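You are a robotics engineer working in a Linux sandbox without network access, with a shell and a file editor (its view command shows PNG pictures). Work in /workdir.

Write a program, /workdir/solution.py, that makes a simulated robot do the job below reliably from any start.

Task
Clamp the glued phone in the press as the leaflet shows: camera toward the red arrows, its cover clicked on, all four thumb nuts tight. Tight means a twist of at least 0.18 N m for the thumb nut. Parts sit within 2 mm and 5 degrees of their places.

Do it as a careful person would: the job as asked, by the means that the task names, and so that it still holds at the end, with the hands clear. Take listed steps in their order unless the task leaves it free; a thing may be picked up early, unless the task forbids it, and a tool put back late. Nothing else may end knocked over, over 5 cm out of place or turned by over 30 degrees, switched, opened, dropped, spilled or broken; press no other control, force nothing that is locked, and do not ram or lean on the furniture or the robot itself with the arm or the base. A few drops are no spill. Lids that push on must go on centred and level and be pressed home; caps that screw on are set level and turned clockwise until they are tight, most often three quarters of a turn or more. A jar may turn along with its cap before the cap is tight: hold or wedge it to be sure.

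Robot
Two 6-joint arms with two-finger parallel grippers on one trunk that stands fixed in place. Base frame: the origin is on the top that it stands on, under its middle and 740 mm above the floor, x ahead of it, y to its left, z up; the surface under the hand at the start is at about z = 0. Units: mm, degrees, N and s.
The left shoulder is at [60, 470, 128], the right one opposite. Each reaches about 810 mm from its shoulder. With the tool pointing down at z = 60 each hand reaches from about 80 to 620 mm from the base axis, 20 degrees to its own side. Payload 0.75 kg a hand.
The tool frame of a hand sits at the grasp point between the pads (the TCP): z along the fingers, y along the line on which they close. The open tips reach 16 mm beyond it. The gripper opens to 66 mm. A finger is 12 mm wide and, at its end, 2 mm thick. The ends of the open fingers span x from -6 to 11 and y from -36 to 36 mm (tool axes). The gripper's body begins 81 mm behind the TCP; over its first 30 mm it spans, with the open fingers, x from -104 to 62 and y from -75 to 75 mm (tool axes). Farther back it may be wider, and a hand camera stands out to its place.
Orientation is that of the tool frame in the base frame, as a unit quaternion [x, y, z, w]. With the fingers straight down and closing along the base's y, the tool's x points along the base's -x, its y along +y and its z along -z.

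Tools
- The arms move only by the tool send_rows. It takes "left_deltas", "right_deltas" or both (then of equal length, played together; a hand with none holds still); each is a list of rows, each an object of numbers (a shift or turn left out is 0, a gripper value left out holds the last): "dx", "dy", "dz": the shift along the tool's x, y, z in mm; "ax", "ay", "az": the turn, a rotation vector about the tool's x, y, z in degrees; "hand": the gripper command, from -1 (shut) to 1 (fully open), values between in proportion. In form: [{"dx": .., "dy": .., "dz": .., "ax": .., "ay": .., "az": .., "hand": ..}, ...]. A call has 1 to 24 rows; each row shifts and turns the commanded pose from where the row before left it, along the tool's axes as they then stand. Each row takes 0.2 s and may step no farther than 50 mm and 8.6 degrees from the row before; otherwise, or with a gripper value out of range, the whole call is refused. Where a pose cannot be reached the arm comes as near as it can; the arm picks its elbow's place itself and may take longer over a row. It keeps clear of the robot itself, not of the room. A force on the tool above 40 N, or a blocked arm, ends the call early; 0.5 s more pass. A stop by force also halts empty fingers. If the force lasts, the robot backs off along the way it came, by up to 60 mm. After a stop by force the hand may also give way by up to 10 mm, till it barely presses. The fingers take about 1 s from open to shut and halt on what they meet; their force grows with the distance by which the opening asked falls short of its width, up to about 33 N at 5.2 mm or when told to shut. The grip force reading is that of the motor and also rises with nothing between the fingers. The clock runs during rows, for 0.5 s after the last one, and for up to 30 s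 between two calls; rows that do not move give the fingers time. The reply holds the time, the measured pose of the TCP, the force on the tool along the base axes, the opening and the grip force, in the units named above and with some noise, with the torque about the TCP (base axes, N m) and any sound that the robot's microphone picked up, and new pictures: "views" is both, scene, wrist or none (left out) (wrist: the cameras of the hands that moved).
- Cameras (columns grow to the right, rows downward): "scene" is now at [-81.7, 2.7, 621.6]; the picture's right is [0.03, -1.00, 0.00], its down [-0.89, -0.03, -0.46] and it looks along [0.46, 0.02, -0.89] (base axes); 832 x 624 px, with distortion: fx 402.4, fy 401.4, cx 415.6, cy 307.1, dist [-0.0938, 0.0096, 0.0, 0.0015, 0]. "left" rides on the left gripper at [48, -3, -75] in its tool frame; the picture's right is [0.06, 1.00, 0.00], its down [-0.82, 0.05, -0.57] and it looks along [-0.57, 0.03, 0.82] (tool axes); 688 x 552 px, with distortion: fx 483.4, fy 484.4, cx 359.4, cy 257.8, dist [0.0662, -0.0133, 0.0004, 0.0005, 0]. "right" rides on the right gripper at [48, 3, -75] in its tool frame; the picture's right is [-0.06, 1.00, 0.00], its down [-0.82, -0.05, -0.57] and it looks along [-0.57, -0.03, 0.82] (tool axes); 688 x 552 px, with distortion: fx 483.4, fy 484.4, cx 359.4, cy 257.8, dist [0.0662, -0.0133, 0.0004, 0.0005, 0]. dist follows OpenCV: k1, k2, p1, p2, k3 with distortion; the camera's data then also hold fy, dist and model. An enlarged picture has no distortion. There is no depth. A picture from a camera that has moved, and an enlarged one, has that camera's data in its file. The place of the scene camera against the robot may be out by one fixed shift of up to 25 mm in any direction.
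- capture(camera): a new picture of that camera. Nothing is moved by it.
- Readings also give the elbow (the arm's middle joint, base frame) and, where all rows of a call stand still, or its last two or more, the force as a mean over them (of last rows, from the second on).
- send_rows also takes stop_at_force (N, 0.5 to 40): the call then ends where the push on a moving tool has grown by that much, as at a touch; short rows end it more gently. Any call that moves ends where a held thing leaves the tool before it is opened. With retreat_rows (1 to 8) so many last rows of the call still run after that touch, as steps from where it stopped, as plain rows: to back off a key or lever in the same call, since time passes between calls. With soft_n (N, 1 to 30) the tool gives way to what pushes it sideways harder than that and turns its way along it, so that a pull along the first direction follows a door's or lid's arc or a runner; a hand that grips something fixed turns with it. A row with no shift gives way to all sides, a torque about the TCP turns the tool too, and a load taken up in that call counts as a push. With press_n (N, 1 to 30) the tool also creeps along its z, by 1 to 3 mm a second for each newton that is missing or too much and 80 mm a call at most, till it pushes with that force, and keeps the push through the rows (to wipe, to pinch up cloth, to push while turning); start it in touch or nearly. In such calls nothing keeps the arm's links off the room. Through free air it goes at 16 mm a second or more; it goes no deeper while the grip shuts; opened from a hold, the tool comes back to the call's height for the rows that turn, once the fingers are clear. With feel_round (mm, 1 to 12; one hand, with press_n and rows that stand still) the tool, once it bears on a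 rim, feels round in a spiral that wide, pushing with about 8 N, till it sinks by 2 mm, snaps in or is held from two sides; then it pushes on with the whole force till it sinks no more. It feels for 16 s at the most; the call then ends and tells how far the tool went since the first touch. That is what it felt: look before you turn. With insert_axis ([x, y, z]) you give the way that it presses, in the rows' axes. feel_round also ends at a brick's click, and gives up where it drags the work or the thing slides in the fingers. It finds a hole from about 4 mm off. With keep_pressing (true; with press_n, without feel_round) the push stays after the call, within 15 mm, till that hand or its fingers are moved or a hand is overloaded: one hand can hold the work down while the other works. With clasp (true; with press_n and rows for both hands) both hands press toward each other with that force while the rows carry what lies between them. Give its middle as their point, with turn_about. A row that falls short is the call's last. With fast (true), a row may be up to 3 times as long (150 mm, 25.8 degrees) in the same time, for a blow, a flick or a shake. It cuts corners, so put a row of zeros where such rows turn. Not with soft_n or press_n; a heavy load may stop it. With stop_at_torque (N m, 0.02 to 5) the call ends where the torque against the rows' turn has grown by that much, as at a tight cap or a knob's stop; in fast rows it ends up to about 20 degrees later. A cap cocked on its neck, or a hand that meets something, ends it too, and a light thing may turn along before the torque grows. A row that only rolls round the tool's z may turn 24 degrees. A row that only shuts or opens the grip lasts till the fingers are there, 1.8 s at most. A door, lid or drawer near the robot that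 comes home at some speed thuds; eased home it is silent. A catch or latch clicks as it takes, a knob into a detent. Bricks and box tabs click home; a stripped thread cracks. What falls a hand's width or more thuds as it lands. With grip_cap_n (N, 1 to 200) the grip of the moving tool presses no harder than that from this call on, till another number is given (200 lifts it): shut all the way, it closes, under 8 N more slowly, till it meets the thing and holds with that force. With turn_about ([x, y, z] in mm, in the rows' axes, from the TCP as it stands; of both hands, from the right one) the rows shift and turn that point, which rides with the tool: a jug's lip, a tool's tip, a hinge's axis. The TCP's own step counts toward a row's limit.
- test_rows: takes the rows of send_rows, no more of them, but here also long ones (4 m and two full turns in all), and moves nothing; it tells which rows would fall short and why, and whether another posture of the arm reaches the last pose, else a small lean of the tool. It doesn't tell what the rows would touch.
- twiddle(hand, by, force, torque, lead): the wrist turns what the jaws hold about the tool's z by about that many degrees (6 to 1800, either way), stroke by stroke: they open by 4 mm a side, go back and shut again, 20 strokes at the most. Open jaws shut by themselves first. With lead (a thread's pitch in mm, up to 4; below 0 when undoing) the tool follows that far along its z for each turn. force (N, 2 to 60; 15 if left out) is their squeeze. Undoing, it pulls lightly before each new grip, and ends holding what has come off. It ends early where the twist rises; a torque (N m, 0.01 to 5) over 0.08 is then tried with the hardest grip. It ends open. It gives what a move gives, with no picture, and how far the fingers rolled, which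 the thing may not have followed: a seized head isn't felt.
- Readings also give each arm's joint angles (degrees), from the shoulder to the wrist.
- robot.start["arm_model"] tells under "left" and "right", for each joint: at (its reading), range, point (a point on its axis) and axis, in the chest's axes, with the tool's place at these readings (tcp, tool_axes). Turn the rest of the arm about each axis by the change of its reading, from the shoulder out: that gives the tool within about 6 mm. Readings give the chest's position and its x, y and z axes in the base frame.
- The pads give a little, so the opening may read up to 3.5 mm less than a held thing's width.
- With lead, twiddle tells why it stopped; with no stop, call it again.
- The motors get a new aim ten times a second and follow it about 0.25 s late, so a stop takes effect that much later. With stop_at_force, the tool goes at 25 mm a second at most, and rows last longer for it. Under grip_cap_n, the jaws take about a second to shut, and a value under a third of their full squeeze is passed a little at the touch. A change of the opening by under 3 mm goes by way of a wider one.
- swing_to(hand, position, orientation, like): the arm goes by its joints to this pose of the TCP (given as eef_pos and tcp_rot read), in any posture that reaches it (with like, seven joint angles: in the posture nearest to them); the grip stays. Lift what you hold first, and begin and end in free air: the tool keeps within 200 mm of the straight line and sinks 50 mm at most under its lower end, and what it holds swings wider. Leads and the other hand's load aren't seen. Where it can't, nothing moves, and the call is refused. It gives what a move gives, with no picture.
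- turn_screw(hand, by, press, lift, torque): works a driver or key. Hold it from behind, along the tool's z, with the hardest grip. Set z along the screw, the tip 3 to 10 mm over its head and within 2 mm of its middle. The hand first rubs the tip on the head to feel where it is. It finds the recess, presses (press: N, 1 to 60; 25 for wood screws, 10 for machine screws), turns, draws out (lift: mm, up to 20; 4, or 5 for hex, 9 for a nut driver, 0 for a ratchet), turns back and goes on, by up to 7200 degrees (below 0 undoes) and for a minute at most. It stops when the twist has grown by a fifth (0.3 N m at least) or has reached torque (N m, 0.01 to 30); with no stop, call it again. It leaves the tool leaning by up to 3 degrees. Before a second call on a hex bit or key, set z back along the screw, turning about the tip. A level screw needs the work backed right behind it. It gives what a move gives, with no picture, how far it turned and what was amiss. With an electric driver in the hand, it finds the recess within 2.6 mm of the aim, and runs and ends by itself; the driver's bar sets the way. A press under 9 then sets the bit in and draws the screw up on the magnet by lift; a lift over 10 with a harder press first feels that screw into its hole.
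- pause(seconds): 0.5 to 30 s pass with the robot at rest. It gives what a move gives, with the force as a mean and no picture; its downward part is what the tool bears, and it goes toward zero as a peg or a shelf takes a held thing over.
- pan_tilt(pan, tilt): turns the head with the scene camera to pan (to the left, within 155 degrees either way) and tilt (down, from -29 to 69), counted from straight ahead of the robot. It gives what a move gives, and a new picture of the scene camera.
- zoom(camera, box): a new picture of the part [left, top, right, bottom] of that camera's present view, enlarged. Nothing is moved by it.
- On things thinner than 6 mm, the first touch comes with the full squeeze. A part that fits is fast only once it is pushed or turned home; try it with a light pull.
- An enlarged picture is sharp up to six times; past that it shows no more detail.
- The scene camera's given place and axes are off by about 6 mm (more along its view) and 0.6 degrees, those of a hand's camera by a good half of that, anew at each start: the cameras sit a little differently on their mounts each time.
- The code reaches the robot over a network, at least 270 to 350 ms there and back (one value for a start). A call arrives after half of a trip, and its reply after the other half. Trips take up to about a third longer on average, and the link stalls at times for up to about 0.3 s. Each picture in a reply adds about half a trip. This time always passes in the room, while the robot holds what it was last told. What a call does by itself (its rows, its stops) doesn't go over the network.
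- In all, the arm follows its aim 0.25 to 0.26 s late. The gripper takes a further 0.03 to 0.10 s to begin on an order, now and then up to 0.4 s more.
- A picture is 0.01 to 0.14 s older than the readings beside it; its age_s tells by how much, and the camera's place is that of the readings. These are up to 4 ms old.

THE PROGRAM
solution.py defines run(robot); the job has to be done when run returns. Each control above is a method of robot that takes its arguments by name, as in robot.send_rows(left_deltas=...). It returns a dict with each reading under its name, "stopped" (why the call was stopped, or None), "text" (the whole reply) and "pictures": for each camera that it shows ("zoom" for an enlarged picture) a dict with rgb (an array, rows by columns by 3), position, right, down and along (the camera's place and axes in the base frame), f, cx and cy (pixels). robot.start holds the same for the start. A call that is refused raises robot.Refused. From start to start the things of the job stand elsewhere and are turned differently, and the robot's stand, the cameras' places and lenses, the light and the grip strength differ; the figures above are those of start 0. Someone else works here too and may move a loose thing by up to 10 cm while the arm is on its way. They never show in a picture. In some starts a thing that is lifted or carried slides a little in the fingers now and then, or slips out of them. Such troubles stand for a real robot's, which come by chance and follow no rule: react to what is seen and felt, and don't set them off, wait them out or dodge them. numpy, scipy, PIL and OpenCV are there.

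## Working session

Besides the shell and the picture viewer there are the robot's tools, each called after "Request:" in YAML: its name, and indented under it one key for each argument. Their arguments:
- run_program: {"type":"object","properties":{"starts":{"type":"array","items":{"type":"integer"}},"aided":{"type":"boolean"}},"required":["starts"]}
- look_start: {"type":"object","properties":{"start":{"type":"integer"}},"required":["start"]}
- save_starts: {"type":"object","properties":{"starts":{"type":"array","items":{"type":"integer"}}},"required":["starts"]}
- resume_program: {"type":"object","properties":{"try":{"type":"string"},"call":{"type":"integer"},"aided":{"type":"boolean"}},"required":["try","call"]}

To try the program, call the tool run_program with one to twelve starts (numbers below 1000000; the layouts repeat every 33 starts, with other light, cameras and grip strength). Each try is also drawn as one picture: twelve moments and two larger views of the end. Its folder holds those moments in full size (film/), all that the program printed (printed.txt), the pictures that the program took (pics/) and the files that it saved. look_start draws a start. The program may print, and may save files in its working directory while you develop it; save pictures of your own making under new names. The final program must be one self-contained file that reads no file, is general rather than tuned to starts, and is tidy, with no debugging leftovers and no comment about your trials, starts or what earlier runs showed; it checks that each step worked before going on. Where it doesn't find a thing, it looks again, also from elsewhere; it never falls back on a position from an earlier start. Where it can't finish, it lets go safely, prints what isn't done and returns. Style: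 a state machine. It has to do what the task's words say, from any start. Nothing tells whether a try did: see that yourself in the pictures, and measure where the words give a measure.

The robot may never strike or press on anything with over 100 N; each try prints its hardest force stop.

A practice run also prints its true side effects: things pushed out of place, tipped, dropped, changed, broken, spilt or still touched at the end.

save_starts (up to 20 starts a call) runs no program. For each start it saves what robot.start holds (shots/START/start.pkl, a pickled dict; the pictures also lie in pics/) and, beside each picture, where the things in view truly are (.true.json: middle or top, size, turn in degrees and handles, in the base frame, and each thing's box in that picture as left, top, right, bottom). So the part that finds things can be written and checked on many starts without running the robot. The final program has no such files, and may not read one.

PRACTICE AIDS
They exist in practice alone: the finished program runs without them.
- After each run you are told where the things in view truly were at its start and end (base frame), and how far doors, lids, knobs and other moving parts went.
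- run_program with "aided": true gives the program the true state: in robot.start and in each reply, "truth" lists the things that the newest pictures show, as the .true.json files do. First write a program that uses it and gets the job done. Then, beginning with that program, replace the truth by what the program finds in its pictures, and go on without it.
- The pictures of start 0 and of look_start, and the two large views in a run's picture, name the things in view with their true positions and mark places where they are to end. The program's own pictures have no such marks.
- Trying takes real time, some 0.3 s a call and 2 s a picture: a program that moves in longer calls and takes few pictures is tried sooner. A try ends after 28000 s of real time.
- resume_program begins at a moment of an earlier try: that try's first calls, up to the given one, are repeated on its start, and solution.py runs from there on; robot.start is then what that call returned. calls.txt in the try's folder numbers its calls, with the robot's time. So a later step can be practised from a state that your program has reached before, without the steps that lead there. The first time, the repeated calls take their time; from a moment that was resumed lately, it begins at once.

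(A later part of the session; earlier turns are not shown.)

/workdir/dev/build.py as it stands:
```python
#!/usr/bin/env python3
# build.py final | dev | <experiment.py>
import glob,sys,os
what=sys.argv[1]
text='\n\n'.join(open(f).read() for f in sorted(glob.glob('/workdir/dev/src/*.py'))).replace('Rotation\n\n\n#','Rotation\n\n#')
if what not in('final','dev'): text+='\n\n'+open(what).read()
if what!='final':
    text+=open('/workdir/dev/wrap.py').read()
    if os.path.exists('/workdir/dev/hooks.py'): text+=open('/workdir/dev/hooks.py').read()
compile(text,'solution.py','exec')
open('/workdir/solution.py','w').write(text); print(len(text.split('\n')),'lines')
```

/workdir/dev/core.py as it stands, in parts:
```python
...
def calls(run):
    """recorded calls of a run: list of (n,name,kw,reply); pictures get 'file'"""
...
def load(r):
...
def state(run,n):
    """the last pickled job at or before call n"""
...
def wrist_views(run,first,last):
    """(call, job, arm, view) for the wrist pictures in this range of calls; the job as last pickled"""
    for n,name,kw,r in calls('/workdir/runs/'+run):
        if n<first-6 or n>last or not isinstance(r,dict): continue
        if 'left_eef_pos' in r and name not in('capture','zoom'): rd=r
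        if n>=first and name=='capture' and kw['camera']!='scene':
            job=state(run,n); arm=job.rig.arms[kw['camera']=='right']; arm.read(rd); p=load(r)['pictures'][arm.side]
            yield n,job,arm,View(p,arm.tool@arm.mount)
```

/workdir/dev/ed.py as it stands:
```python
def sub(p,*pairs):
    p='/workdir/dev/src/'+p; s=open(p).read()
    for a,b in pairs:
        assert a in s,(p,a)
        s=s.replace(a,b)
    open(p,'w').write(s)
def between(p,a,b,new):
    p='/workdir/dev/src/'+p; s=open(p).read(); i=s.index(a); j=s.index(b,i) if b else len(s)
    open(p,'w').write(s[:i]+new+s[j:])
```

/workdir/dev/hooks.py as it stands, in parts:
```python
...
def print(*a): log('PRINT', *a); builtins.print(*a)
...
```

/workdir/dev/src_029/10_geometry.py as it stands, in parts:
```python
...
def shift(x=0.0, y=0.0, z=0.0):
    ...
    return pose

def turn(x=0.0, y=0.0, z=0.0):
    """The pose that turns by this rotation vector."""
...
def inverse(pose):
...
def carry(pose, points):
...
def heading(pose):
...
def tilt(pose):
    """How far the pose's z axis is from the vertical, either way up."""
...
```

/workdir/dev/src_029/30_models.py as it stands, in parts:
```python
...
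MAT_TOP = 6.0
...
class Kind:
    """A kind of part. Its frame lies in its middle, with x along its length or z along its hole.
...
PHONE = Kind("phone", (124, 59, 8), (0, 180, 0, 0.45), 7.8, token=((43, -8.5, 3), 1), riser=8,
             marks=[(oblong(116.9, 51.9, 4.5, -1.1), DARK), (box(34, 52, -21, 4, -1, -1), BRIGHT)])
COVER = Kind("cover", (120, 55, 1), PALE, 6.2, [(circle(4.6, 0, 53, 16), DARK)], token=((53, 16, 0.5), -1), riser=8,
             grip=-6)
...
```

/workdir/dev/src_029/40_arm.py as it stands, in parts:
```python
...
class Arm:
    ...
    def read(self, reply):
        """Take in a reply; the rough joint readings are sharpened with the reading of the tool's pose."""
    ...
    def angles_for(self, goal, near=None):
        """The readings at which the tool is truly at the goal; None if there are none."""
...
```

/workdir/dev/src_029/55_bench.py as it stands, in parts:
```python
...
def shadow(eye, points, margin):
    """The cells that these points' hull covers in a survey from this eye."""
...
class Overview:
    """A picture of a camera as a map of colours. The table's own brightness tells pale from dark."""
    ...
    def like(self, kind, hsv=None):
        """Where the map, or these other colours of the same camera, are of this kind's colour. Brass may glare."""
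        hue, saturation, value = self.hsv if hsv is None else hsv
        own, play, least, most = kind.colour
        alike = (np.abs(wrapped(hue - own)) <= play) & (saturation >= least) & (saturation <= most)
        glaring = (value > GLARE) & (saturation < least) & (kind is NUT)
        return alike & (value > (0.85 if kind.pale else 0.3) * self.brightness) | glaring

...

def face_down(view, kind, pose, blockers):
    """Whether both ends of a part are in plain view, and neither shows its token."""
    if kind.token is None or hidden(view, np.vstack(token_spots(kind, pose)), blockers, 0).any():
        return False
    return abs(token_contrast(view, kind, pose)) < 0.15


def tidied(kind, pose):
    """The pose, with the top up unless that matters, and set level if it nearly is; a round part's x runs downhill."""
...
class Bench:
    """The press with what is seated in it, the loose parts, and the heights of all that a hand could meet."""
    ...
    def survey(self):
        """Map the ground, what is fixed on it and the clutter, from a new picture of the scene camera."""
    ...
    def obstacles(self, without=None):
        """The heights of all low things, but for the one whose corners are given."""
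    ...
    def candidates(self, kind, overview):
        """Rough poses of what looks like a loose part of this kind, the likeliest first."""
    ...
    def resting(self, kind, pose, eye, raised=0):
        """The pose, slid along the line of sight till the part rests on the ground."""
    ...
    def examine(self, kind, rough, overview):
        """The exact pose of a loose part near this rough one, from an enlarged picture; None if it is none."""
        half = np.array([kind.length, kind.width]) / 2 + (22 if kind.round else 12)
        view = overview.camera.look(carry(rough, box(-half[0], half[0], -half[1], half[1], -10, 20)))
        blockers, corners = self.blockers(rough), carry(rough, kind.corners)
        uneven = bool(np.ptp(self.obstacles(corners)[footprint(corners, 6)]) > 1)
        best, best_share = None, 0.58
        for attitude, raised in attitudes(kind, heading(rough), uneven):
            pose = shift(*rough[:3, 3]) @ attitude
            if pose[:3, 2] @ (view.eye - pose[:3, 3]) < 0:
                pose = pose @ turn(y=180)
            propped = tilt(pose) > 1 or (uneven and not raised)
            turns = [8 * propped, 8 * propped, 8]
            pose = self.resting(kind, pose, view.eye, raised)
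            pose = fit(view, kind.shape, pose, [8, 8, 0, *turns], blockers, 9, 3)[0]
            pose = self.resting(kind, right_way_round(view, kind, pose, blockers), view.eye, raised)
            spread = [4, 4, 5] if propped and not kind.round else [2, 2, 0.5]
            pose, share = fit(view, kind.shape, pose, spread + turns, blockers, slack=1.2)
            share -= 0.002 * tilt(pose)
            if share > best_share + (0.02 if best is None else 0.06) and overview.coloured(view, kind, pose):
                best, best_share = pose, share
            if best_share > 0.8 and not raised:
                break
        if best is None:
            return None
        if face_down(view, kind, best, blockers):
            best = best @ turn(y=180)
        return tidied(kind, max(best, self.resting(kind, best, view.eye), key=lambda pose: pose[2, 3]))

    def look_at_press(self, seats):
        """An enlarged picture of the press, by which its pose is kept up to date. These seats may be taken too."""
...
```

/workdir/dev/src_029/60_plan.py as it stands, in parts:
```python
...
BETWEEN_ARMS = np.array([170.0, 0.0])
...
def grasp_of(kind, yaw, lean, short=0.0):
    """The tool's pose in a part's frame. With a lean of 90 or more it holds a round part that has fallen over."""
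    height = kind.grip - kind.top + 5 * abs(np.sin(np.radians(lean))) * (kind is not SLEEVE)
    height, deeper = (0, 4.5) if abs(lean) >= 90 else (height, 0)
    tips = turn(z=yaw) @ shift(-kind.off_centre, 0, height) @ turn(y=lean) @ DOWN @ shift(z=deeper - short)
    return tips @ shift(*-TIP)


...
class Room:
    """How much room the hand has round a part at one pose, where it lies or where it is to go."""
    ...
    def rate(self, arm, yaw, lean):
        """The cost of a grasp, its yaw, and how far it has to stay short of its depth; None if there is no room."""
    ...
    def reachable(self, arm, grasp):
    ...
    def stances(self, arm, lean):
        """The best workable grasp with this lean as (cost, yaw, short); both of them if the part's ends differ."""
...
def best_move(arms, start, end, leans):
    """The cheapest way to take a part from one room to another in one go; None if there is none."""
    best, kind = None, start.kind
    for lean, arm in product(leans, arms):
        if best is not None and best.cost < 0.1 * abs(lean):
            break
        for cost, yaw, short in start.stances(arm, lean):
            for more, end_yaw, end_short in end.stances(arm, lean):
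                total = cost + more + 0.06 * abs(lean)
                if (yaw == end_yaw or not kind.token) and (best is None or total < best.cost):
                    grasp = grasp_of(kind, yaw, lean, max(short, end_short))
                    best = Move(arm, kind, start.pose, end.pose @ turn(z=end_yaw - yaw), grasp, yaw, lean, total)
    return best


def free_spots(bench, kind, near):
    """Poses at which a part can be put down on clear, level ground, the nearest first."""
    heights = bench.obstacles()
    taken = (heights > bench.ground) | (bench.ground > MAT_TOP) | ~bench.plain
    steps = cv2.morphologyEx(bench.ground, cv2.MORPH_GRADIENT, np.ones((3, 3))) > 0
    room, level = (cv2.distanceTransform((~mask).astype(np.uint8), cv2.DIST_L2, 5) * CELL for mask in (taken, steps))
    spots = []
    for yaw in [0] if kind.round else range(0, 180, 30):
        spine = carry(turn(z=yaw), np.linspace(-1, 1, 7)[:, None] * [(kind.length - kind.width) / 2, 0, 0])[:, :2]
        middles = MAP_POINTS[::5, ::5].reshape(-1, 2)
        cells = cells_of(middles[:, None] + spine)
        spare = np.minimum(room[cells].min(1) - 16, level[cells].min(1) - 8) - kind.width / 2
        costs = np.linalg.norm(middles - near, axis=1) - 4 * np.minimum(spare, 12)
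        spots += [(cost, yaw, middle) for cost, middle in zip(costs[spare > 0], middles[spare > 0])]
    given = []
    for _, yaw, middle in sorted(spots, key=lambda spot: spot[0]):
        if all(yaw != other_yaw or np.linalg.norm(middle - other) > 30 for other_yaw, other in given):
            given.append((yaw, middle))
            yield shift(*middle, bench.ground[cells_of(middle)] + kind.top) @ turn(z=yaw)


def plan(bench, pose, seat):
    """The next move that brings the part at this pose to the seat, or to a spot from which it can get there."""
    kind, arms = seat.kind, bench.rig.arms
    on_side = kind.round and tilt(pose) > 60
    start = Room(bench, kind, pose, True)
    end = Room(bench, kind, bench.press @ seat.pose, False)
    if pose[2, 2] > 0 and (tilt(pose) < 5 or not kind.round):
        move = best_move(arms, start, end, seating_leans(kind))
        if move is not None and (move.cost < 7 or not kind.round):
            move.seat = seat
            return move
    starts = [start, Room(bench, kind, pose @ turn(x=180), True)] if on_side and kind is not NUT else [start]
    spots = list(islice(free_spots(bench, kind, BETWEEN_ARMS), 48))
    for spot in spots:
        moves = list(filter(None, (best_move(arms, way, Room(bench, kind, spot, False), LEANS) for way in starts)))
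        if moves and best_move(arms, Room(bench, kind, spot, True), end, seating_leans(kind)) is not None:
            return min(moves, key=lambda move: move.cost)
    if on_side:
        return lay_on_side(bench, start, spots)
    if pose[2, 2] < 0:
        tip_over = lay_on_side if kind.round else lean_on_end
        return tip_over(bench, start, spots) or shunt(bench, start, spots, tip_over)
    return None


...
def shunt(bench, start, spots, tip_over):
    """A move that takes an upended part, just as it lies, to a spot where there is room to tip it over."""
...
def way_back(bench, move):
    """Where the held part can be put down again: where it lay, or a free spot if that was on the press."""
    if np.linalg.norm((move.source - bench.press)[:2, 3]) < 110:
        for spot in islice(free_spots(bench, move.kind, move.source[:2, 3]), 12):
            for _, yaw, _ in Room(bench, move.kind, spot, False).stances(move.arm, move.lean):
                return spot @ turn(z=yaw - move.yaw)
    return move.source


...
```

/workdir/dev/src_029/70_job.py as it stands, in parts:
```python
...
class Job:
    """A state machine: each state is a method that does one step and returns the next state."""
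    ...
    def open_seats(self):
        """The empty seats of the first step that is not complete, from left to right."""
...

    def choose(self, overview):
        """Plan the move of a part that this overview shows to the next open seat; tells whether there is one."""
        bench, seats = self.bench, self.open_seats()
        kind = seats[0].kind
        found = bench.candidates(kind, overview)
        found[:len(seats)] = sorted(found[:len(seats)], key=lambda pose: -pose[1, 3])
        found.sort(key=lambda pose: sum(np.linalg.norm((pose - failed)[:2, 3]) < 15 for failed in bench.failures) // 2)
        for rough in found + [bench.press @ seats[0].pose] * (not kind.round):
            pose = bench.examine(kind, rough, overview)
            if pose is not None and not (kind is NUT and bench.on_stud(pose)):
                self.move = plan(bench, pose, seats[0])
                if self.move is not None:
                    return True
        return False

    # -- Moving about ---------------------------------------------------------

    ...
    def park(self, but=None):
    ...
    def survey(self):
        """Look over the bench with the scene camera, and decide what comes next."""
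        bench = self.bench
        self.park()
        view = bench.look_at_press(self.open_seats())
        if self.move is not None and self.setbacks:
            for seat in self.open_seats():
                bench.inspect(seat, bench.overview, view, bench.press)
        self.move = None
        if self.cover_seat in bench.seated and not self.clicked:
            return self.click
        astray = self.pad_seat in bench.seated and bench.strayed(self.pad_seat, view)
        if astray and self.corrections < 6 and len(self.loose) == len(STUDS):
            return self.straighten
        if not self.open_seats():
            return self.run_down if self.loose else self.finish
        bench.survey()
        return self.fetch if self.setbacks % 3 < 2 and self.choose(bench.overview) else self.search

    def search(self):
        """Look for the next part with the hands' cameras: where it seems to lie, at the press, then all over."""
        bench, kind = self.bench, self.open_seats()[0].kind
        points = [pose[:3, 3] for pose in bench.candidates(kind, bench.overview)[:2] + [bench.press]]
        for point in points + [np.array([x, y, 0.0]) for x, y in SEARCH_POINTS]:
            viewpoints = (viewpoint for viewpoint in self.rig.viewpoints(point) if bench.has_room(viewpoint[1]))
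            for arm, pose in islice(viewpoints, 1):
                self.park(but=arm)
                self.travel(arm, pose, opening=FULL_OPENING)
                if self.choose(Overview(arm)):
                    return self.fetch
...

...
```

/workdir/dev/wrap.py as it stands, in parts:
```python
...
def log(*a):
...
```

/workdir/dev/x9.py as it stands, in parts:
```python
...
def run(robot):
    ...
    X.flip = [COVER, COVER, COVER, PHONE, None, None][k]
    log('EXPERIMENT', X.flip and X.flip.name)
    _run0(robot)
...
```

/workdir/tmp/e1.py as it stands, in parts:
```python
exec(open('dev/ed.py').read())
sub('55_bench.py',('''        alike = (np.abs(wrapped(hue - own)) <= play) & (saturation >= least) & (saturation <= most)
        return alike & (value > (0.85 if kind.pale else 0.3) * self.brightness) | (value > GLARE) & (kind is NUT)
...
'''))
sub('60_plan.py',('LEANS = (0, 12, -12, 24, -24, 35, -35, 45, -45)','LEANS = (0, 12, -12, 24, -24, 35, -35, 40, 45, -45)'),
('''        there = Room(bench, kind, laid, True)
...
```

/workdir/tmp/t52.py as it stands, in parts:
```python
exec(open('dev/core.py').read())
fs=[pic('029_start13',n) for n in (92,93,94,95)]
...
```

View /workdir/tmp/m.jpg

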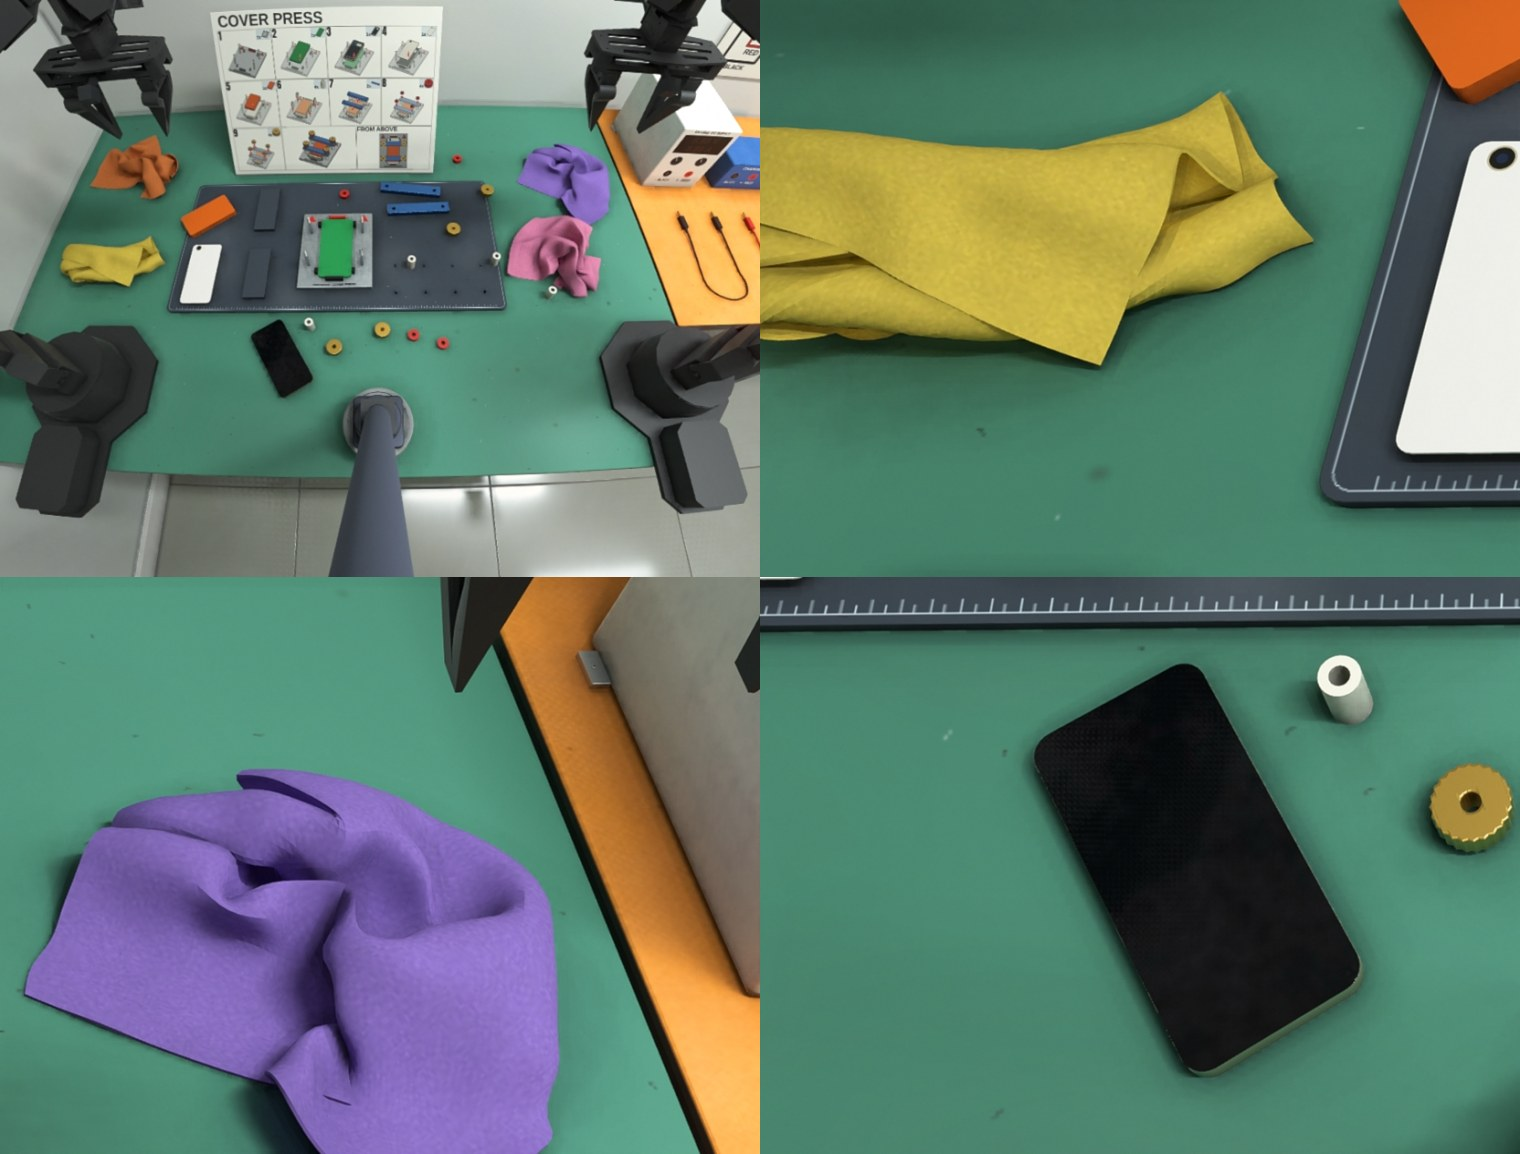

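```bash
cd /workdir && cat > tmp/ed1.py <<'E'
exec(open('dev/ed.py').read())
sub('30_models.py',
 ('''COVER = Kind("cover"''','''# The phone as it looks when it has fallen on its open back.
SCREEN = Kind("screen", (124, 59, 8), (0, 0, 0, 1), 7.8)
COVER = Kind("cover"'''))
sub('55_bench.py',
 ('''        own, play, least, most = kind.colour
''','''        if kind is SCREEN:
            return (value > 0) & (value < 0.25 * self.brightness)
        own, play, least, most = kind.colour
'''),
 ('''        if best is None:
            return None
        if face_down(view, kind, best, blockers):
            best = best @ turn(y=180)
        return tidied(kind, max(best, self.resting(kind, best, view.eye), key=lambda pose: pose[2, 3]))
''','''        blank = best is not None and lacks_token(view, kind, best, blockers)
        if best is None or (blank and kind is PHONE):
            return None
        best = tidied(kind, max(best, self.resting(kind, best, view.eye), key=lambda pose: pose[2, 3]))
        return best @ turn(y=180) if blank or kind is SCREEN else best
'''),
 ('def face_down(','def lacks_token('),
 ('''        """The exact pose of a loose part near this rough one, from an enlarged picture; None if it is none."""
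''','''        """The exact pose of a loose part near this rough one, from an enlarged picture; None if it is none.

        A cover that shows no token lies upside down, and so does a phone that shows its screen.
        """
'''))
sub('60_plan.py',
 ('''    best, kind = None, start.kind
''','''    best, kind = None, start.kind
    per_degree = 0.16 if kind.token else 0.06
'''),
 ('''best.cost < 0.1 * abs(lean)''','''best.cost < (per_degree + 0.04) * abs(lean)'''),
 ('''cost + more + 0.06 * abs(lean)''','''cost + more + per_degree * abs(lean)'''),
 ('With a lean of 90 or more it holds a round part that has fallen over.','With a lean of 90 or more it holds a part that has fallen over.'))
sub('70_job.py',
 ('''    def choose(self, overview):
        """Plan the move of a part that this overview shows to the next open seat; tells whether there is one."""
        bench, seats = self.bench, self.open_seats()
        kind = seats[0].kind
''','''    def choose(self, overview, kind):
        """Plan the move of a part that this overview shows to the next open seat; tells whether there is one."""
        bench, seats = self.bench, self.open_seats()
'''),
 ('''                    return True
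        return False

    # -- Moving''','''                    return True
        return kind is PHONE and self.choose(overview, SCREEN)

    # -- Moving'''),
 ('''        bench.survey()
        return self.fetch if self.setbacks % 3 < 2 and self.choose(bench.overview) else self.search
''','''        bench.survey()
        chosen = self.setbacks % 3 < 2 and self.choose(bench.overview, self.open_seats()[0].kind)
        return self.fetch if chosen else self.search
'''),
 ('self.choose(Overview(arm))','self.choose(Overview(arm), kind)'))
E
python3 tmp/ed1.py; cat > tmp/t53.py <<'E'
exec(open('dev/core.py').read())
run,n=sys.argv[1],int(sys.argv[2])
job=state(run,n)
class R(Replay):
    def __getattr__(s,name):
        def call(**kw):
            # serve the recorded picture whose box is nearest
            c=[e for e in s.C if n<e[0]<n+14 and e[1]==name and e[2].get('camera')=='scene']
            e=min(c,key=lambda e:np.abs(np.subtract(e[2].get('box',0),kw.get('box',0))).sum())
            if name=='zoom' and np.abs(np.subtract(e[2]['box'],kw['box'])).sum()>0: print('   box off',np.subtract(e[2]['box'],kw['box']))
            return load(e[3])
        return call
job.rig.robot=R('runs/'+run)
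job.bench.survey()
for k in (PHONE,SCREEN):
    c=job.bench.candidates(k,job.bench.overview)
    print(k.name,[ (p[:2,3].round().tolist(),round(heading(p))) for p in c])
    for p in c:
        q=job.bench.examine(k,p,job.bench.overview)
        print('  ->',None if q is None else (q[:3,3],q[2,2],heading(q)))
t=time.time(); print(job.choose(job.bench.overview,PHONE), time.time()-t); m=job.move; print(m.arm.side,m.lean,m.cost,m.target[:3,3])
E
python3 tmp/t53.py 029_start13 91; dev/lg.sh 029_start2 80 | head -8 | cut -c1-150
```

```text
phone [([271.0, 448.0], 132), ([538.0, -434.0], 66), ([114.0, 174.0], 30), ([458.0, 322.0], 90), ([522.0, -71.0], 90), ([458.0, -178.0], 90), ([29.0, 8.0], 96), ([206.0, 240.0], 90)]
  -> None
  -> None
  -> None
  -> None
  -> None
  -> None
  -> None
  -> None
screen [([114.0, 162.0], 30)]
   box off [-8  0 -8  0]
  -> (array([111.51, 158.81,   4.00]), np.float64(-1.0), np.float64(-148.15550895505248))
   box off [-8  0 -8  0]
False 9.531339406967163
[80] set_opening 0 -> 58.6
[81] == set_down phone left from [410.26 167.23 17.26] t0 to [19.12 110.00 61.13] lean 24 cost 14.1 relay
[84] fit look_in_hand 0.83 [0.59 0.06 0.42 0.22 -0.05 0.12]
[84] look_in_hand True [-0.03 0.06 0.72 0.42 -0.25 0.11] w 58.6 est [19.48 110.23 78.18] TRUE [18.0, 111.0, 80.0] yaw -90.0 tilt 103
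[87] set_opening 66.0 -> 66.3
[91] fit look_at_press 0.77 [0.00 -0.00 -0.00 -0.00 0.00 0.00]
[101] == search 
[250] PRINT Setback in search: no phone that can be taken is to be seen.Traceback (most recent call last):
  File "/workdir/tmp/t53.py", line 21, in <module>
    t=time.time(); print(job.choose(job.bench.overview,PHONE), time.time()-t); m=job.move; print(m.arm.side,m.lean,m.cost,m.target[:3,3])
                                                                                                 ^^^^^
AttributeError: 'NoneType' object has no attribute 'arm'
```

```bash
cd /workdir && cat >> tmp/t53.py <<'E'
E
sed -i '$d' tmp/t53.py; cat >> tmp/t53.py <<'E'
b=job.bench; start=Room(b,PHONE,q,True)
for arm in job.rig.arms:
    for lean in (156,-156,180):
        for yaw in (0,180):
            g=grasp_of(PHONE,yaw,lean); print(arm.side,lean,yaw,start.rate(arm,yaw,lean),start.reachable(arm,g),arm.angles_for(q@g))
spots=list(islice(free_spots(b,PHONE,BETWEEN_ARMS),48)); print(len(spots),[(s[:2,3].round().tolist(),round(heading(s))) for s in spots])
for spot, yaw in product(spots, (0, 180)):
    foot=shift(62,0,-4); leaning = spot @ turn(z=yaw) @ foot @ turn(y=76) @ inverse(foot); r=Room(b,PHONE,leaning,False)
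    for arm in job.rig.arms:
        for lean in (156,-156):
            s=r.stances(arm,lean)
            if s: print(spot[:2,3],heading(spot),yaw,arm.side,lean,s)
E
python3 tmp/t53.py 029_start13 91 | tail -n +12 | cut -c1-900 | head -60
```

```text
  -> (array([111.51, 158.81,   4.00]), np.float64(-1.0), np.float64(-148.15550895505248))
left 156 0 (np.float64(3.6733119927659583), 0, np.float64(2.742228222333754)) True [ 93.49  15.26 117.33 -22.81  63.89 135.21]
left 156 180 (np.float64(3.4937457622563377), 180, np.float64(2.742228222333754)) True [  66.07    6.35  131.03   33.70   45.38 -110.15]
left -156 0 (np.float64(3.467687544397781), 0, np.float64(2.542927267226613)) True [ 64.97   6.66 131.30  33.95  45.36  68.44]
left -156 180 (np.float64(3.2882046453375877), 180, np.float64(2.5429272672266166)) True [ 94.23  16.06 116.69 -22.66  64.02 -44.13]
left 180 0 (np.float64(1.4477379078453407), 0, np.float64(0.9999736532248598)) True [ 80.58   6.89 125.69  -0.92  47.90 109.68]
left 180 180 (np.float64(1.2681802098689727), 180, np.float64(0.9999736532248562)) True [ 81.62   7.25 125.18  -1.03  48.09 -69.20]
right 156 0 (np.float64(4.879832075674241), 0, np.float64(2.742228222333754)) False [ 93.16  59.93  35.75 -25.86  74.19  64.61]
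right 156 180 (np.float64(7.068733323848015), 180, np.float64(2.742228222333754)) False None
right -156 0 (np.float64(6.645887847014841), 0, np.float64(2.542927267226613)) False None
right -156 180 (np.float64(4.918047330276041), 180, np.float64(2.5429272672266166)) False [  93.63   58.84   38.37  -26.21   72.90 -114.31]
right 180 0 (np.float64(3.66631424409674), 0, np.float64(0.9999736532248598)) False None
right 180 180 (np.float64(3.890348609883228), 180, np.float64(0.9999736532248562)) False None
48 [([60.0, -130.0], 90), ([70.0, -140.0], 120), ([50.0, -120.0], 60), ([70.0, -90.0], 60), ([40.0, -110.0], 30), ([50.0, -130.0], 150), ([90.0, -160.0], 150), ([30.0, -110.0], 0), ([90.0, -170.0], 120), ([40.0, -140.0], 0), ([80.0, -170.0], 0), ([110.0, -180.0], 0), ([70.0, -160.0], 90), ([30.0, -140.0], 30), ([30.0, -140.0], 90), ([30.0, -140.0], 120), ([40.0, -150.0], 60), ([110.0, -190.0], 30), ([110.0, -190.0], 150), ([60.0, -170.0], 150), ([20.0, -140.0], 150), ([120.0, -200.0], 120), ([50.0, -170.0], 30), ([50.0, -170.0], 120), ([90.0, -190.0], 90), ([60.0, -180.0], 60), ([110.0, -200.0], 60), ([140.0, -210.0], 90), ([10.0, -140.0], 60), ([40.0, -170.0], 90), ([50.0, -180.0], 0), ([80.0, -200.0], 30), ([80.0, -200.0], 120), ([80.0, -200.0], 150), ([100.0, -210.0], 0), ([0.0, -150.0], 90), ([110.0, -220.0], 90), ([30.0, -180.0], 150), ([60.0, -200.0], 90), ([80.0, -210.0], 60), ([1
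[  90.00 -160.00] 150.0 0 right -156 [(np.float64(3.1867307262685003), 0, 0.0)]
[  90.00 -160.00] 150.0 180 right -156 [(np.float64(3.130303109550471), 0, 0.0)]
[  30.00 -110.00] 0.0 180 right -156 [(np.float64(3.2659381870550743), 0, 0.0)]
[  40.00 -140.00] 0.0 0 right -156 [(np.float64(2.52997734607212), 0, 0.0)]
[  40.00 -140.00] 0.0 180 right -156 [(np.float64(3.2687283938133893), 0, 0.0)]
[  80.00 -170.00] 0.0 0 right -156 [(np.float64(2.6027961320222808), 0, 0.0)]
[  80.00 -170.00] 0.0 180 right -156 [(np.float64(3.2946846205397016), 0, 0.0)]
[ 110.00 -180.00] 0.0 0 right -156 [(np.float64(2.657212770160763), 0, 0.0)]
[ 110.00 -180.00] 0.0 180 right -156 [(np.float64(3.317838418331193), 0, 0.0)]
[ 110.00 -190.00] 150.0 0 right -156 [(np.float64(3.2016703962752393), 0, 0.0)]
[ 110.00 -190.00] 150.0 180 right -156 [(np.float64(3.19261673376512), 0, 0.0)]
[  60.00 -170.00] 150.0 180 right -156 [(np.float64(3.0977056392478968), 0, 0.0)]
[  50.00 -170.00] 29.999999999999996 180 right -156 [(np.float64(3.3937071376117887), 0, 0.0)]
[  50.00 -180.00] 0.0 0 right -156 [(np.float64(2.5462659375636507), 0, 0.0)]
[  50.00 -180.00] 0.0 180 right -156 [(np.float64(3.2708107567202784), 0, 0.0)]
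[  80.00 -200.00] 29.999999999999996 180 right -156 [(np.float64(3.416529870180492), 0, 0.0)]
[  80.00 -200.00] 150.0 0 right -156 [(np.float64(3.1783877395701188), 0, 0.0)]
[  80.00 -200.00] 150.0 180 right -156 [(np.float64(3.1607784475206113), 0, 0.0)]
[ 100.00 -210.00] 0.0 0 right -156 [(np.float64(2.631713911534281), 0, 0.0)]
[ 100.00 -210.00] 0.0 180 right -156 [(np.float64(3.3099315264759133), 0, 0.0)]
[  30.00 -180.00] 150.0 180 right -156 [(np.float64(3.0673287046634687), 0, 0.0)]
[ 140.00 -230.00] 119.99999999999999 180 right -156 [(np.float64(3.446079932260984), 0, 0.0)]
[  20.00 -180.00] 29.999999999999996 180 right -156 [(np.float64(3.3681250194797547), 0, 0.0)]
[ 120.00 -230.00] 150.0 0 right -156 [(np.float64(3.1910398261223234), 0, 0.0)]
[ 120.00 -230.00] 150.0 180 right -156 [(np.float64(3.246280795573499), 0, 0.0)]
[  60.00 -210.00] 0.0 0 right -156 [(np.float64(2.560946930679485), 0, 0.0)]
[  60.00 -210.00] 0.0 180 right -156 [(np.float64(3.274948463631856), 0, 0.0)]
```

```bash
cd /workdir && cat > tmp/ed1.py <<'E'
exec(open('dev/ed.py').read())
sub('60_plan.py',
 ('''        return tip_over(bench, start, spots) or shunt(bench, start, spots, tip_over)
''','''        own_spot = [pose @ turn(y=180)] if tilt(pose) < 1 and pose[2, 3] < MAT_TOP + kind.height else []
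        return tip_over(bench, start, spots + own_spot) or shunt(bench, start, spots, tip_over)
'''))
E
python3 tmp/ed1.py; sed -i '/^b=job.bench/,$d' tmp/t53.py; cat >> tmp/t53.py <<'E'
t=time.time(); print(job.choose(job.bench.overview,PHONE), time.time()-t); m=job.move; print(m.arm.side,m.lean,m.cost,m.target[:3,3])
E
python3 tmp/t53.py 029_start13 91 | tail -4;  python3 tmp/t53.py 029_start2 91 | tail -6; cat dev/src/10_geometry.py dev/src/50_calib.py dev/src/00_head.py
```

```text
   box off [-8  0 -8  0]
  -> (array([111.51, 158.81,   4.00]), np.float64(-1.0), np.float64(-148.15550895505248))
   box off [-8  0 -8  0]
False 10.048341989517212
screen [([71.0, 113.0], 0)]
   box off [-6 -6 -7 -6]
  -> (array([ 71.51, 112.01,   4.00]), np.float64(-1.0), np.float64(-178.50990458439213))
   box off [-6 -6 -7 -6]
True 8.694531202316284
left -156 30.862823661962686 [ 90.88 200.00  61.13]
# ---------------------------------------------------------------------------
# Geometry
# ---------------------------------------------------------------------------

DOWN = np.diag([-1.0, 1.0, -1.0, 1.0])


def shift(x=0.0, y=0.0, z=0.0):
    pose = np.eye(4)
    pose[:3, 3] = x, y, z
    return pose


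def turn(x=0.0, y=0.0, z=0.0):
    """The pose that turns by this rotation vector."""
    pose = np.eye(4)
    pose[:3, :3] = cv2.Rodrigues(np.radians([x, y, z], dtype=float))[0]
    return pose


def framed(axes, origin):
    """The pose with these (nearly orthonormal) axes and this origin."""
    u, _, vt = np.linalg.svd(np.array(axes, float).T)
    pose = shift(*origin)
    pose[:3, :3] = u @ vt
    return pose


def inverse(pose):
    back = np.eye(4)
    back[:3, :3] = pose[:3, :3].T
    back[:3, 3] = -pose[:3, :3].T @ pose[:3, 3]
    return back


def carry(pose, points):
    return np.asarray(points, float) @ pose[:3, :3].T + pose[:3, 3]


def rotation_vector(matrix):
    return Rotation.from_matrix(matrix[:3, :3]).as_rotvec(degrees=True)


def difference(goal, pose):
    """The shift and the turn, along the base axes, that lead from pose to goal."""
    return np.r_[goal[:3, 3] - pose[:3, 3], rotation_vector(goal[:3, :3] @ pose[:3, :3].T)]


def nudged(pose, step):
    """The pose after a shift and a turn about its own origin, along the base axes."""
    moved = turn(*step[3:]) @ pose
    moved[:3, 3] = pose[:3, 3] + step[:3]
    return moved


def turning(axis, lever):
    """The shift and the turn that one degree about the axis gives at the end of this lever."""
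    return np.r_[np.cross(axis, lever) * np.pi / 180, axis]


def heading(pose):
    return np.degrees(np.arctan2(pose[1, 0], pose[0, 0]))


def tilt(pose):
    """How far the pose's z axis is from the vertical, either way up."""
    return np.degrees(np.arccos(min(1.0, abs(pose[2, 2]))))


def wrapped(angle, period=360.0):
    return (angle + period / 2) % period - period / 2


def box(x0, x1, y0, y1, z0, z1):
    return np.array([[x, y, z] for x in (x0, x1) for y in (y0, y1) for z in {z0, z1}], float)


def circle(radius, z, x=0.0, y=0.0, count=32):
    angles = np.arange(count) * 2 * np.pi / count
    return np.c_[x + radius * np.cos(angles), y + radius * np.sin(angles), np.full(count, float(z))]


def oblong(length, width, radius, z):
    """A level rectangle with rounded corners."""
    arcs = []
    for quarter, (sx, sy) in enumerate(((1, 1), (-1, 1), (-1, -1), (1, -1))):
        angles = np.radians(90 * quarter + np.linspace(0, 90, 6))
        arcs.append(np.c_[sx * (length / 2 - radius) + radius * np.cos(angles),
                          sy * (width / 2 - radius) + radius * np.sin(angles), np.full(6, float(z))])
    return np.vstack(arcs)
# ---------------------------------------------------------------------------
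# Calibration: the press is the gauge for both arms and for the scene camera
# ---------------------------------------------------------------------------

# Views of the press: the hand's turn, its lean outward and sideways, and its height.
GAUGE_VIEWS = [(0, 5, 0, 160), (-35, 5, 22, 130), (-75, 15, -15, 170), (-115, 28, 5, 130), (-30, -12, -12, 130),
               (20, 20, -22, 140), (65, 12, 20, 130), (110, 28, -5, 160), (45, -5, 0, 200)]


def colour_cast(view, press):
    """The colour in which this picture shows the press's grey plate."""
    plate = np.median(view.colours_at(carry(press, circle(30, 0))), 0)
    return plate / plate.mean()


class Calibration:
    """Finds the joints' offsets, the cameras' mounts and the press's pose from pictures of the press."""

    ARM_SPREAD = np.r_[[2.5] * 6, [2.5] * 3, [0.3] * 3, 3, 3, 1.5]
    PRESS_SPREAD = np.array([15, 15, 1.5])
    SIGHT_SPREAD = np.array([0.3, 0.3, 0.3, 0.1, 0.1, 0.1])

    def __init__(self, rig, press):
        self.rig, self.first_press, self.press = rig, press, press
        self.sightings = []
        self.values = np.zeros(3 + 2 * len(self.ARM_SPREAD))

    def adopt(self, values):
        self.press = nudged(self.first_press, np.r_[values[:2], 0, 0, 0, values[2]])
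        for arm, own in zip(self.rig.arms, values[3:].reshape(2, -1)):
            arm.offsets, arm.mount, arm.footing = own[:6], nudged(arm.given_mount, own[6:12]), shift(*own[12:])

    def equations(self, arm, angles, camera):
        """How far a sighting is from the model, 120 mm ahead of the camera, and how the values change that."""
        seen, eye = self.press @ camera @ shift(z=120), arm.tool_at(angles) @ arm.mount
        ahead = eye @ shift(z=120)
        tool, by_joints = arm.chain.rates(angles + arm.offsets, carry(arm.mount, [0, 0, 120]))
        by_press = np.zeros((6, 3))
        by_press[:2, :2], by_press[:, 2] = np.eye(2), turning(UP, seen[:3, 3] - self.press[:3, 3])
        by_mount = [np.r_[axis, 0, 0, 0] for axis in tool[:3, :3].T]
        by_mount += [turning(axis, ahead[:3, 3] - eye[:3, 3]) for axis in tool[:3, :3].T]
        by_arm = np.c_[by_joints, np.array(by_mount).T, np.eye(6)[:, :3]]
        rates = np.hstack([-by_press] + [by_arm * (other is arm) for other in self.rig.arms])
        return difference(seen, ahead) / self.SIGHT_SPREAD, rates / self.SIGHT_SPREAD[:, None]

    def solve(self):
        spread = np.r_[self.PRESS_SPREAD, self.ARM_SPREAD, self.ARM_SPREAD]
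        for softness in (100, 30, 10, 3, 3):
            misses, rates = map(np.concatenate, zip(*(self.equations(*entry) for entry in self.sightings)))
            weighted = rates.T / (1 + (misses / softness) ** 2)
            self.values += np.linalg.solve(weighted @ rates + np.diag(spread ** -2),
                                           weighted @ misses - self.values / spread ** 2)
            self.adopt(self.values)

    def sight(self, arm):
        """Add a picture of the press from where the arm stands."""
        view = arm.look()
        known = sum(entry[0] is arm for entry in self.sightings)
        doubt = (45, 20, 15, 10)[min(known, 3)]
        seen, share = fit(view, PRESS, self.press, [doubt] * 3 + [6] * 3, [arm.fingers], doubt, 8)
        seen, share = fit(view, PRESS, seen, [10] * 3 + [4] * 3, [arm.fingers], slack=3)
        if share > 0.6:
            if not known:
                arm.white = arm.white * colour_cast(view, seen)
            self.sightings.append((arm, arm.angles, inverse(seen) @ view.pose))
            self.solve()

    def calibrate(self, arm):
        for stance in GAUGE_VIEWS:
            pose = arm.looking_at(self.press[:3, 3], *stance)
            if pose is not None:
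                arm.go(pose, opening=FULL_OPENING)
                self.sight(arm)
        if sum(entry[0] is arm for entry in self.sightings) < 5:
            raise Setback(f"the {arm.side} camera did not make out the press often enough")
"""Clamp the glued phone in the press, step by step as the leaflet shows.

Units are mm, degrees, N and s; poses are 4 x 4 matrices in the base frame.
"""
from dataclasses import dataclass
from itertools import islice, product

import cv2
import numpy as np
from scipy.spatial import ConvexHull
from scipy.spatial.transform import RotationTraceback (most recent call last):
  File "/workdir/tmp/t53.py", line 21, in <module>
    t=time.time(); print(job.choose(job.bench.overview,PHONE), time.time()-t); m=job.move; print(m.arm.side,m.lean,m.cost,m.target[:3,3])
                                                                                                 ^^^^^
AttributeError: 'NoneType' object has no attribute 'arm'
```

```bash
cd /workdir && cat > tmp/ed1.py <<'E'
exec(open('dev/ed.py').read())
sub('60_plan.py',
 ('''        own_spot = [pose @ turn(y=180)] if tilt(pose) < 1 and pose[2, 3] < MAT_TOP + kind.height else []
        return tip_over(bench, start, spots + own_spot) or''','''        return tip_over(bench, start, spots) or'''),
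 ('''def free_spots(bench, kind, near):
    """Poses at which a part can be put down on clear, level ground, the nearest first."""
    heights = bench.obstacles()
    taken = (heights > bench.ground) | (bench.ground > MAT_TOP) | ~bench.plain
''','''def free_spots(bench, kind, source, near):
    """Poses at which a part from the source can be put down on clear, level ground, the nearest first."""
    own = carry(source, kind.corners)
    left_free = shadow(bench.overview.eye, own, 6) & (not kind.round)
    taken = (bench.obstacles(own) > bench.ground) | (bench.ground > MAT_TOP) | ~(bench.plain | left_free)
'''),
 ('free_spots(bench, kind, BETWEEN_ARMS)','free_spots(bench, kind, pose, BETWEEN_ARMS)'),
 ('free_spots(bench, move.kind, move.source[:2, 3])','free_spots(bench, move.kind, move.source, move.source[:2, 3])'))
E
python3 tmp/ed1.py
python3 tmp/t53.py 029_start13 91 | tail -2;  python3 tmp/t53.py 029_start2 91 | tail -2
```

```text
True 8.812345743179321
left -156 30.975471728998002 [100.88 160.00  61.13]
True 8.567548751831055
left -156 30.84657236829145 [ 80.88 150.00  61.13]
```

```bash
cd /workdir && cat > tmp/ed1.py <<'E'
exec(open('dev/ed.py').read())
sub('60_plan.py',
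 ('''    """Poses at which a part from the source can be put down on clear, level ground, the nearest first."""
    own = carry(source, kind.corners)
    left_free = shadow(bench.overview.eye, own, 6) & (not kind.round)
''','''    """Poses at which a part can be put down on clear, level ground, the nearest first.

    One that lies upside down at the source may be turned over where it is.
    """
    own = carry(source, kind.corners)
    left_free = shadow(bench.overview.eye, own, 6) & (source[2, 2] < 0)
'''))
E
python3 tmp/ed1.py
python3 tmp/t53.py 029_start13 91 | tail -2;  cat tmp/t43.py; timeout 500 python3 tmp/t43.py 025_start29 022_start4 2>&1 | tail -30
```

```text
True 8.994921684265137
left -156 30.975471728998002 [100.88 160.00  61.13]
exec(open('/workdir/dev/core.py').read())
rng=np.random.default_rng(0)
for run in sys.argv[1:]:
    job=state(run,700); b=job.bench; b.paper,foot=b.find_leaflet(); b.failures=[]
    print(run,b.press[:2,3])
    for kind,seat in ((SLEEVE,job.steps[4][0]),(RING,job.steps[6][1]),(NUT,job.steps[7][2])):
        line=kind.name+':'; k=0
        while k<14:
            x,y=rng.uniform(60,480),rng.uniform(-380,380)
            if widened(b.obstacles()-b.ground,20)[cells_of([x,y])]>0: continue
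            k+=1
            pose=shift(x,y,b.ground[cells_of([x,y])]+kind.width/2)@turn(z=rng.uniform(0,360))@turn(y=90)
            t=time.time(); chain=''
            for i in range(5):
                m=plan(b,pose,seat)
                chain+='NONE' if m is None else m.arm.side[0]+str(m.lean)
                if m is None or m.seat: break
                pose=tidied(kind,m.target)
            line+=f' ({x:.0f},{y:.0f}){chain} {time.time()-t:.0f}s'
        print(line,flush=True)
025_start29 [311.30  24.20]
sleeve: (328,-175)r45l0 0s (67,238)l40l0 0s (420,-354)r90r45l0 1s (134,276)l40l0 0s (186,-59)r40l0 0s (112,130)l45l0 0s (349,-84)r-90r45l0 1s (190,-11)l-45l0 0s (452,-108)r45l0 0s (434,-207)r90r45l0 1s (95,253)r40l0 0s (161,286)l40l0 0s (201,-266)r40l0 0s (82,-73)l45l0 0s
ring: (98,61)l90l40r0 2s (342,-228)r40r0 0s (213,-300)r90l40r0 2s (461,-0)r-90l40r0 2s (359,328)l90l40r0 2s (366,325)l90l40r0 2s (66,276)l40r0 0s (405,-15)NONE 1s (172,30)l90l40r0 2s (72,167)l40r0 0s (450,-330)r90l40r0 2s (241,354)l90l40r0 2s (169,-196)r90l40r0 2s (155,-285)r40r0 0s
nut: (306,41)r-45l0 0s (295,-161)r40l0 0s (404,96)l90r-45l0 1s (215,40)r-45l0 0s (416,-269)r-45l0 0s (442,-347)r90r-45l0 1s (64,-103)r40l0 0s (334,-172)r90r-45l0 1s (423,-335)r40l0 0s (478,-140)r90r-45l0 1s (430,237)l40l0 0s (374,274)l40l0 0s (119,129)l90r-45l0 1s (130,-79)l90r-45l0 1s
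022_start4 [309.05 -25.35]
sleeve: (296,60)l40l0 0s (385,363)l90r40l0 1s (134,-85)l45l0 0s (365,-313)r45r0 0s (427,-21)r-90r40l0 1s (382,316)l90r40l0 1s (343,-138)r90r40l0 1s (392,-310)r90r40l0 1s (143,234)l40l0 0s (411,-90)r90r40l0 1s (358,220)l45l0 0s (155,-105)r90r40l0 1s (373,267)l45l0 0s (356,244)l90r40l0 1s
ring: (414,-58)r90l40r0 1s (469,3)NONE 1s (444,-18)r90l40r0 1s (355,-157)r40r0 0s (300,-309)r90l40r0 1s (91,-18)r40r0 0s (112,330)NONE 1s (406,302)l90l40r0 1s (77,161)l40r0 0s (407,24)NONE 1s (132,-82)r90l40r0 1s (113,172)l90l40r0 1s (140,276)l40r0 0s (96,149)r40r0 0s
nut: (134,133)l90l40l0 0s (199,337)l-90l40l0 0s (129,291)l45r12 0s (91,-193)r40l0 0s (361,305)l90l40l0 0s (160,245)l-45l0 0s (158,189)l45r12 0s (365,-317)r90l40l0 0s (77,-233)r45r12 0s (128,268)l45r12 0s (412,196)l40l0 0s (135,189)l90l40l0 0s (239,-78)l90l40l0 0s (62,-135)r40l0 0s
```

```bash
cd /workdir && python3 - <<'E'
exec(open('dev/core.py').read())
for r in ('029_start13','029_start2'):
    f=open(f'runs/{r}/calls.pkl','rb'); e=pickle.load(f); print(e[3]['left_eef_pos'],e[3]['right_eef_pos'])
E
cat > dev/x10.py <<'E'
# ---- experiment: in one start, turn the phone face down on purpose and stop after the click
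class X: flip = None; short = False
_run0 = run
def run(robot):
    if np.abs(np.subtract(robot.start['left_eef_pos'], X13)).max() < 0.3: X.flip = PHONE; X.short = True
    log('EXPERIMENT', X.flip and X.flip.name)
    _run0(robot)
_ex = Bench.examine
def examine(s, kind, rough, overview):
    r = _ex(s, kind, rough, overview)
    return r @ turn(y=180) if r is not None and kind is X.flip else r
Bench.examine = examine
_sd = Job.set_down
def set_down(s):
    r = _sd(s)
    if tilt(s.move.target) > 60: X.flip = None
    return r
Job.set_down = set_down
_cl = Job.click
def click(s):
    r = _cl(s)
    if not X.short: return r
    s.park(); s.bench.look_at_press([]); log('CLICKED'); builtins.print('clicked')
Job.click = click
E
```

```text
[327.9, 135.4, 260.0] [305.9, -179.4, 268.5]
[290.1, 1.4, 216.3] [394.7, -337.1, 249.2]
```

```bash
cd /workdir && sed -i 's/X13/[327.9, 135.4, 260.0]/' dev/x10.py && python3 dev/build.py dev/x10.py && python3 -c "import ast;ast.parse(open('solution.py').read())"
```

```text
2192 lines
```

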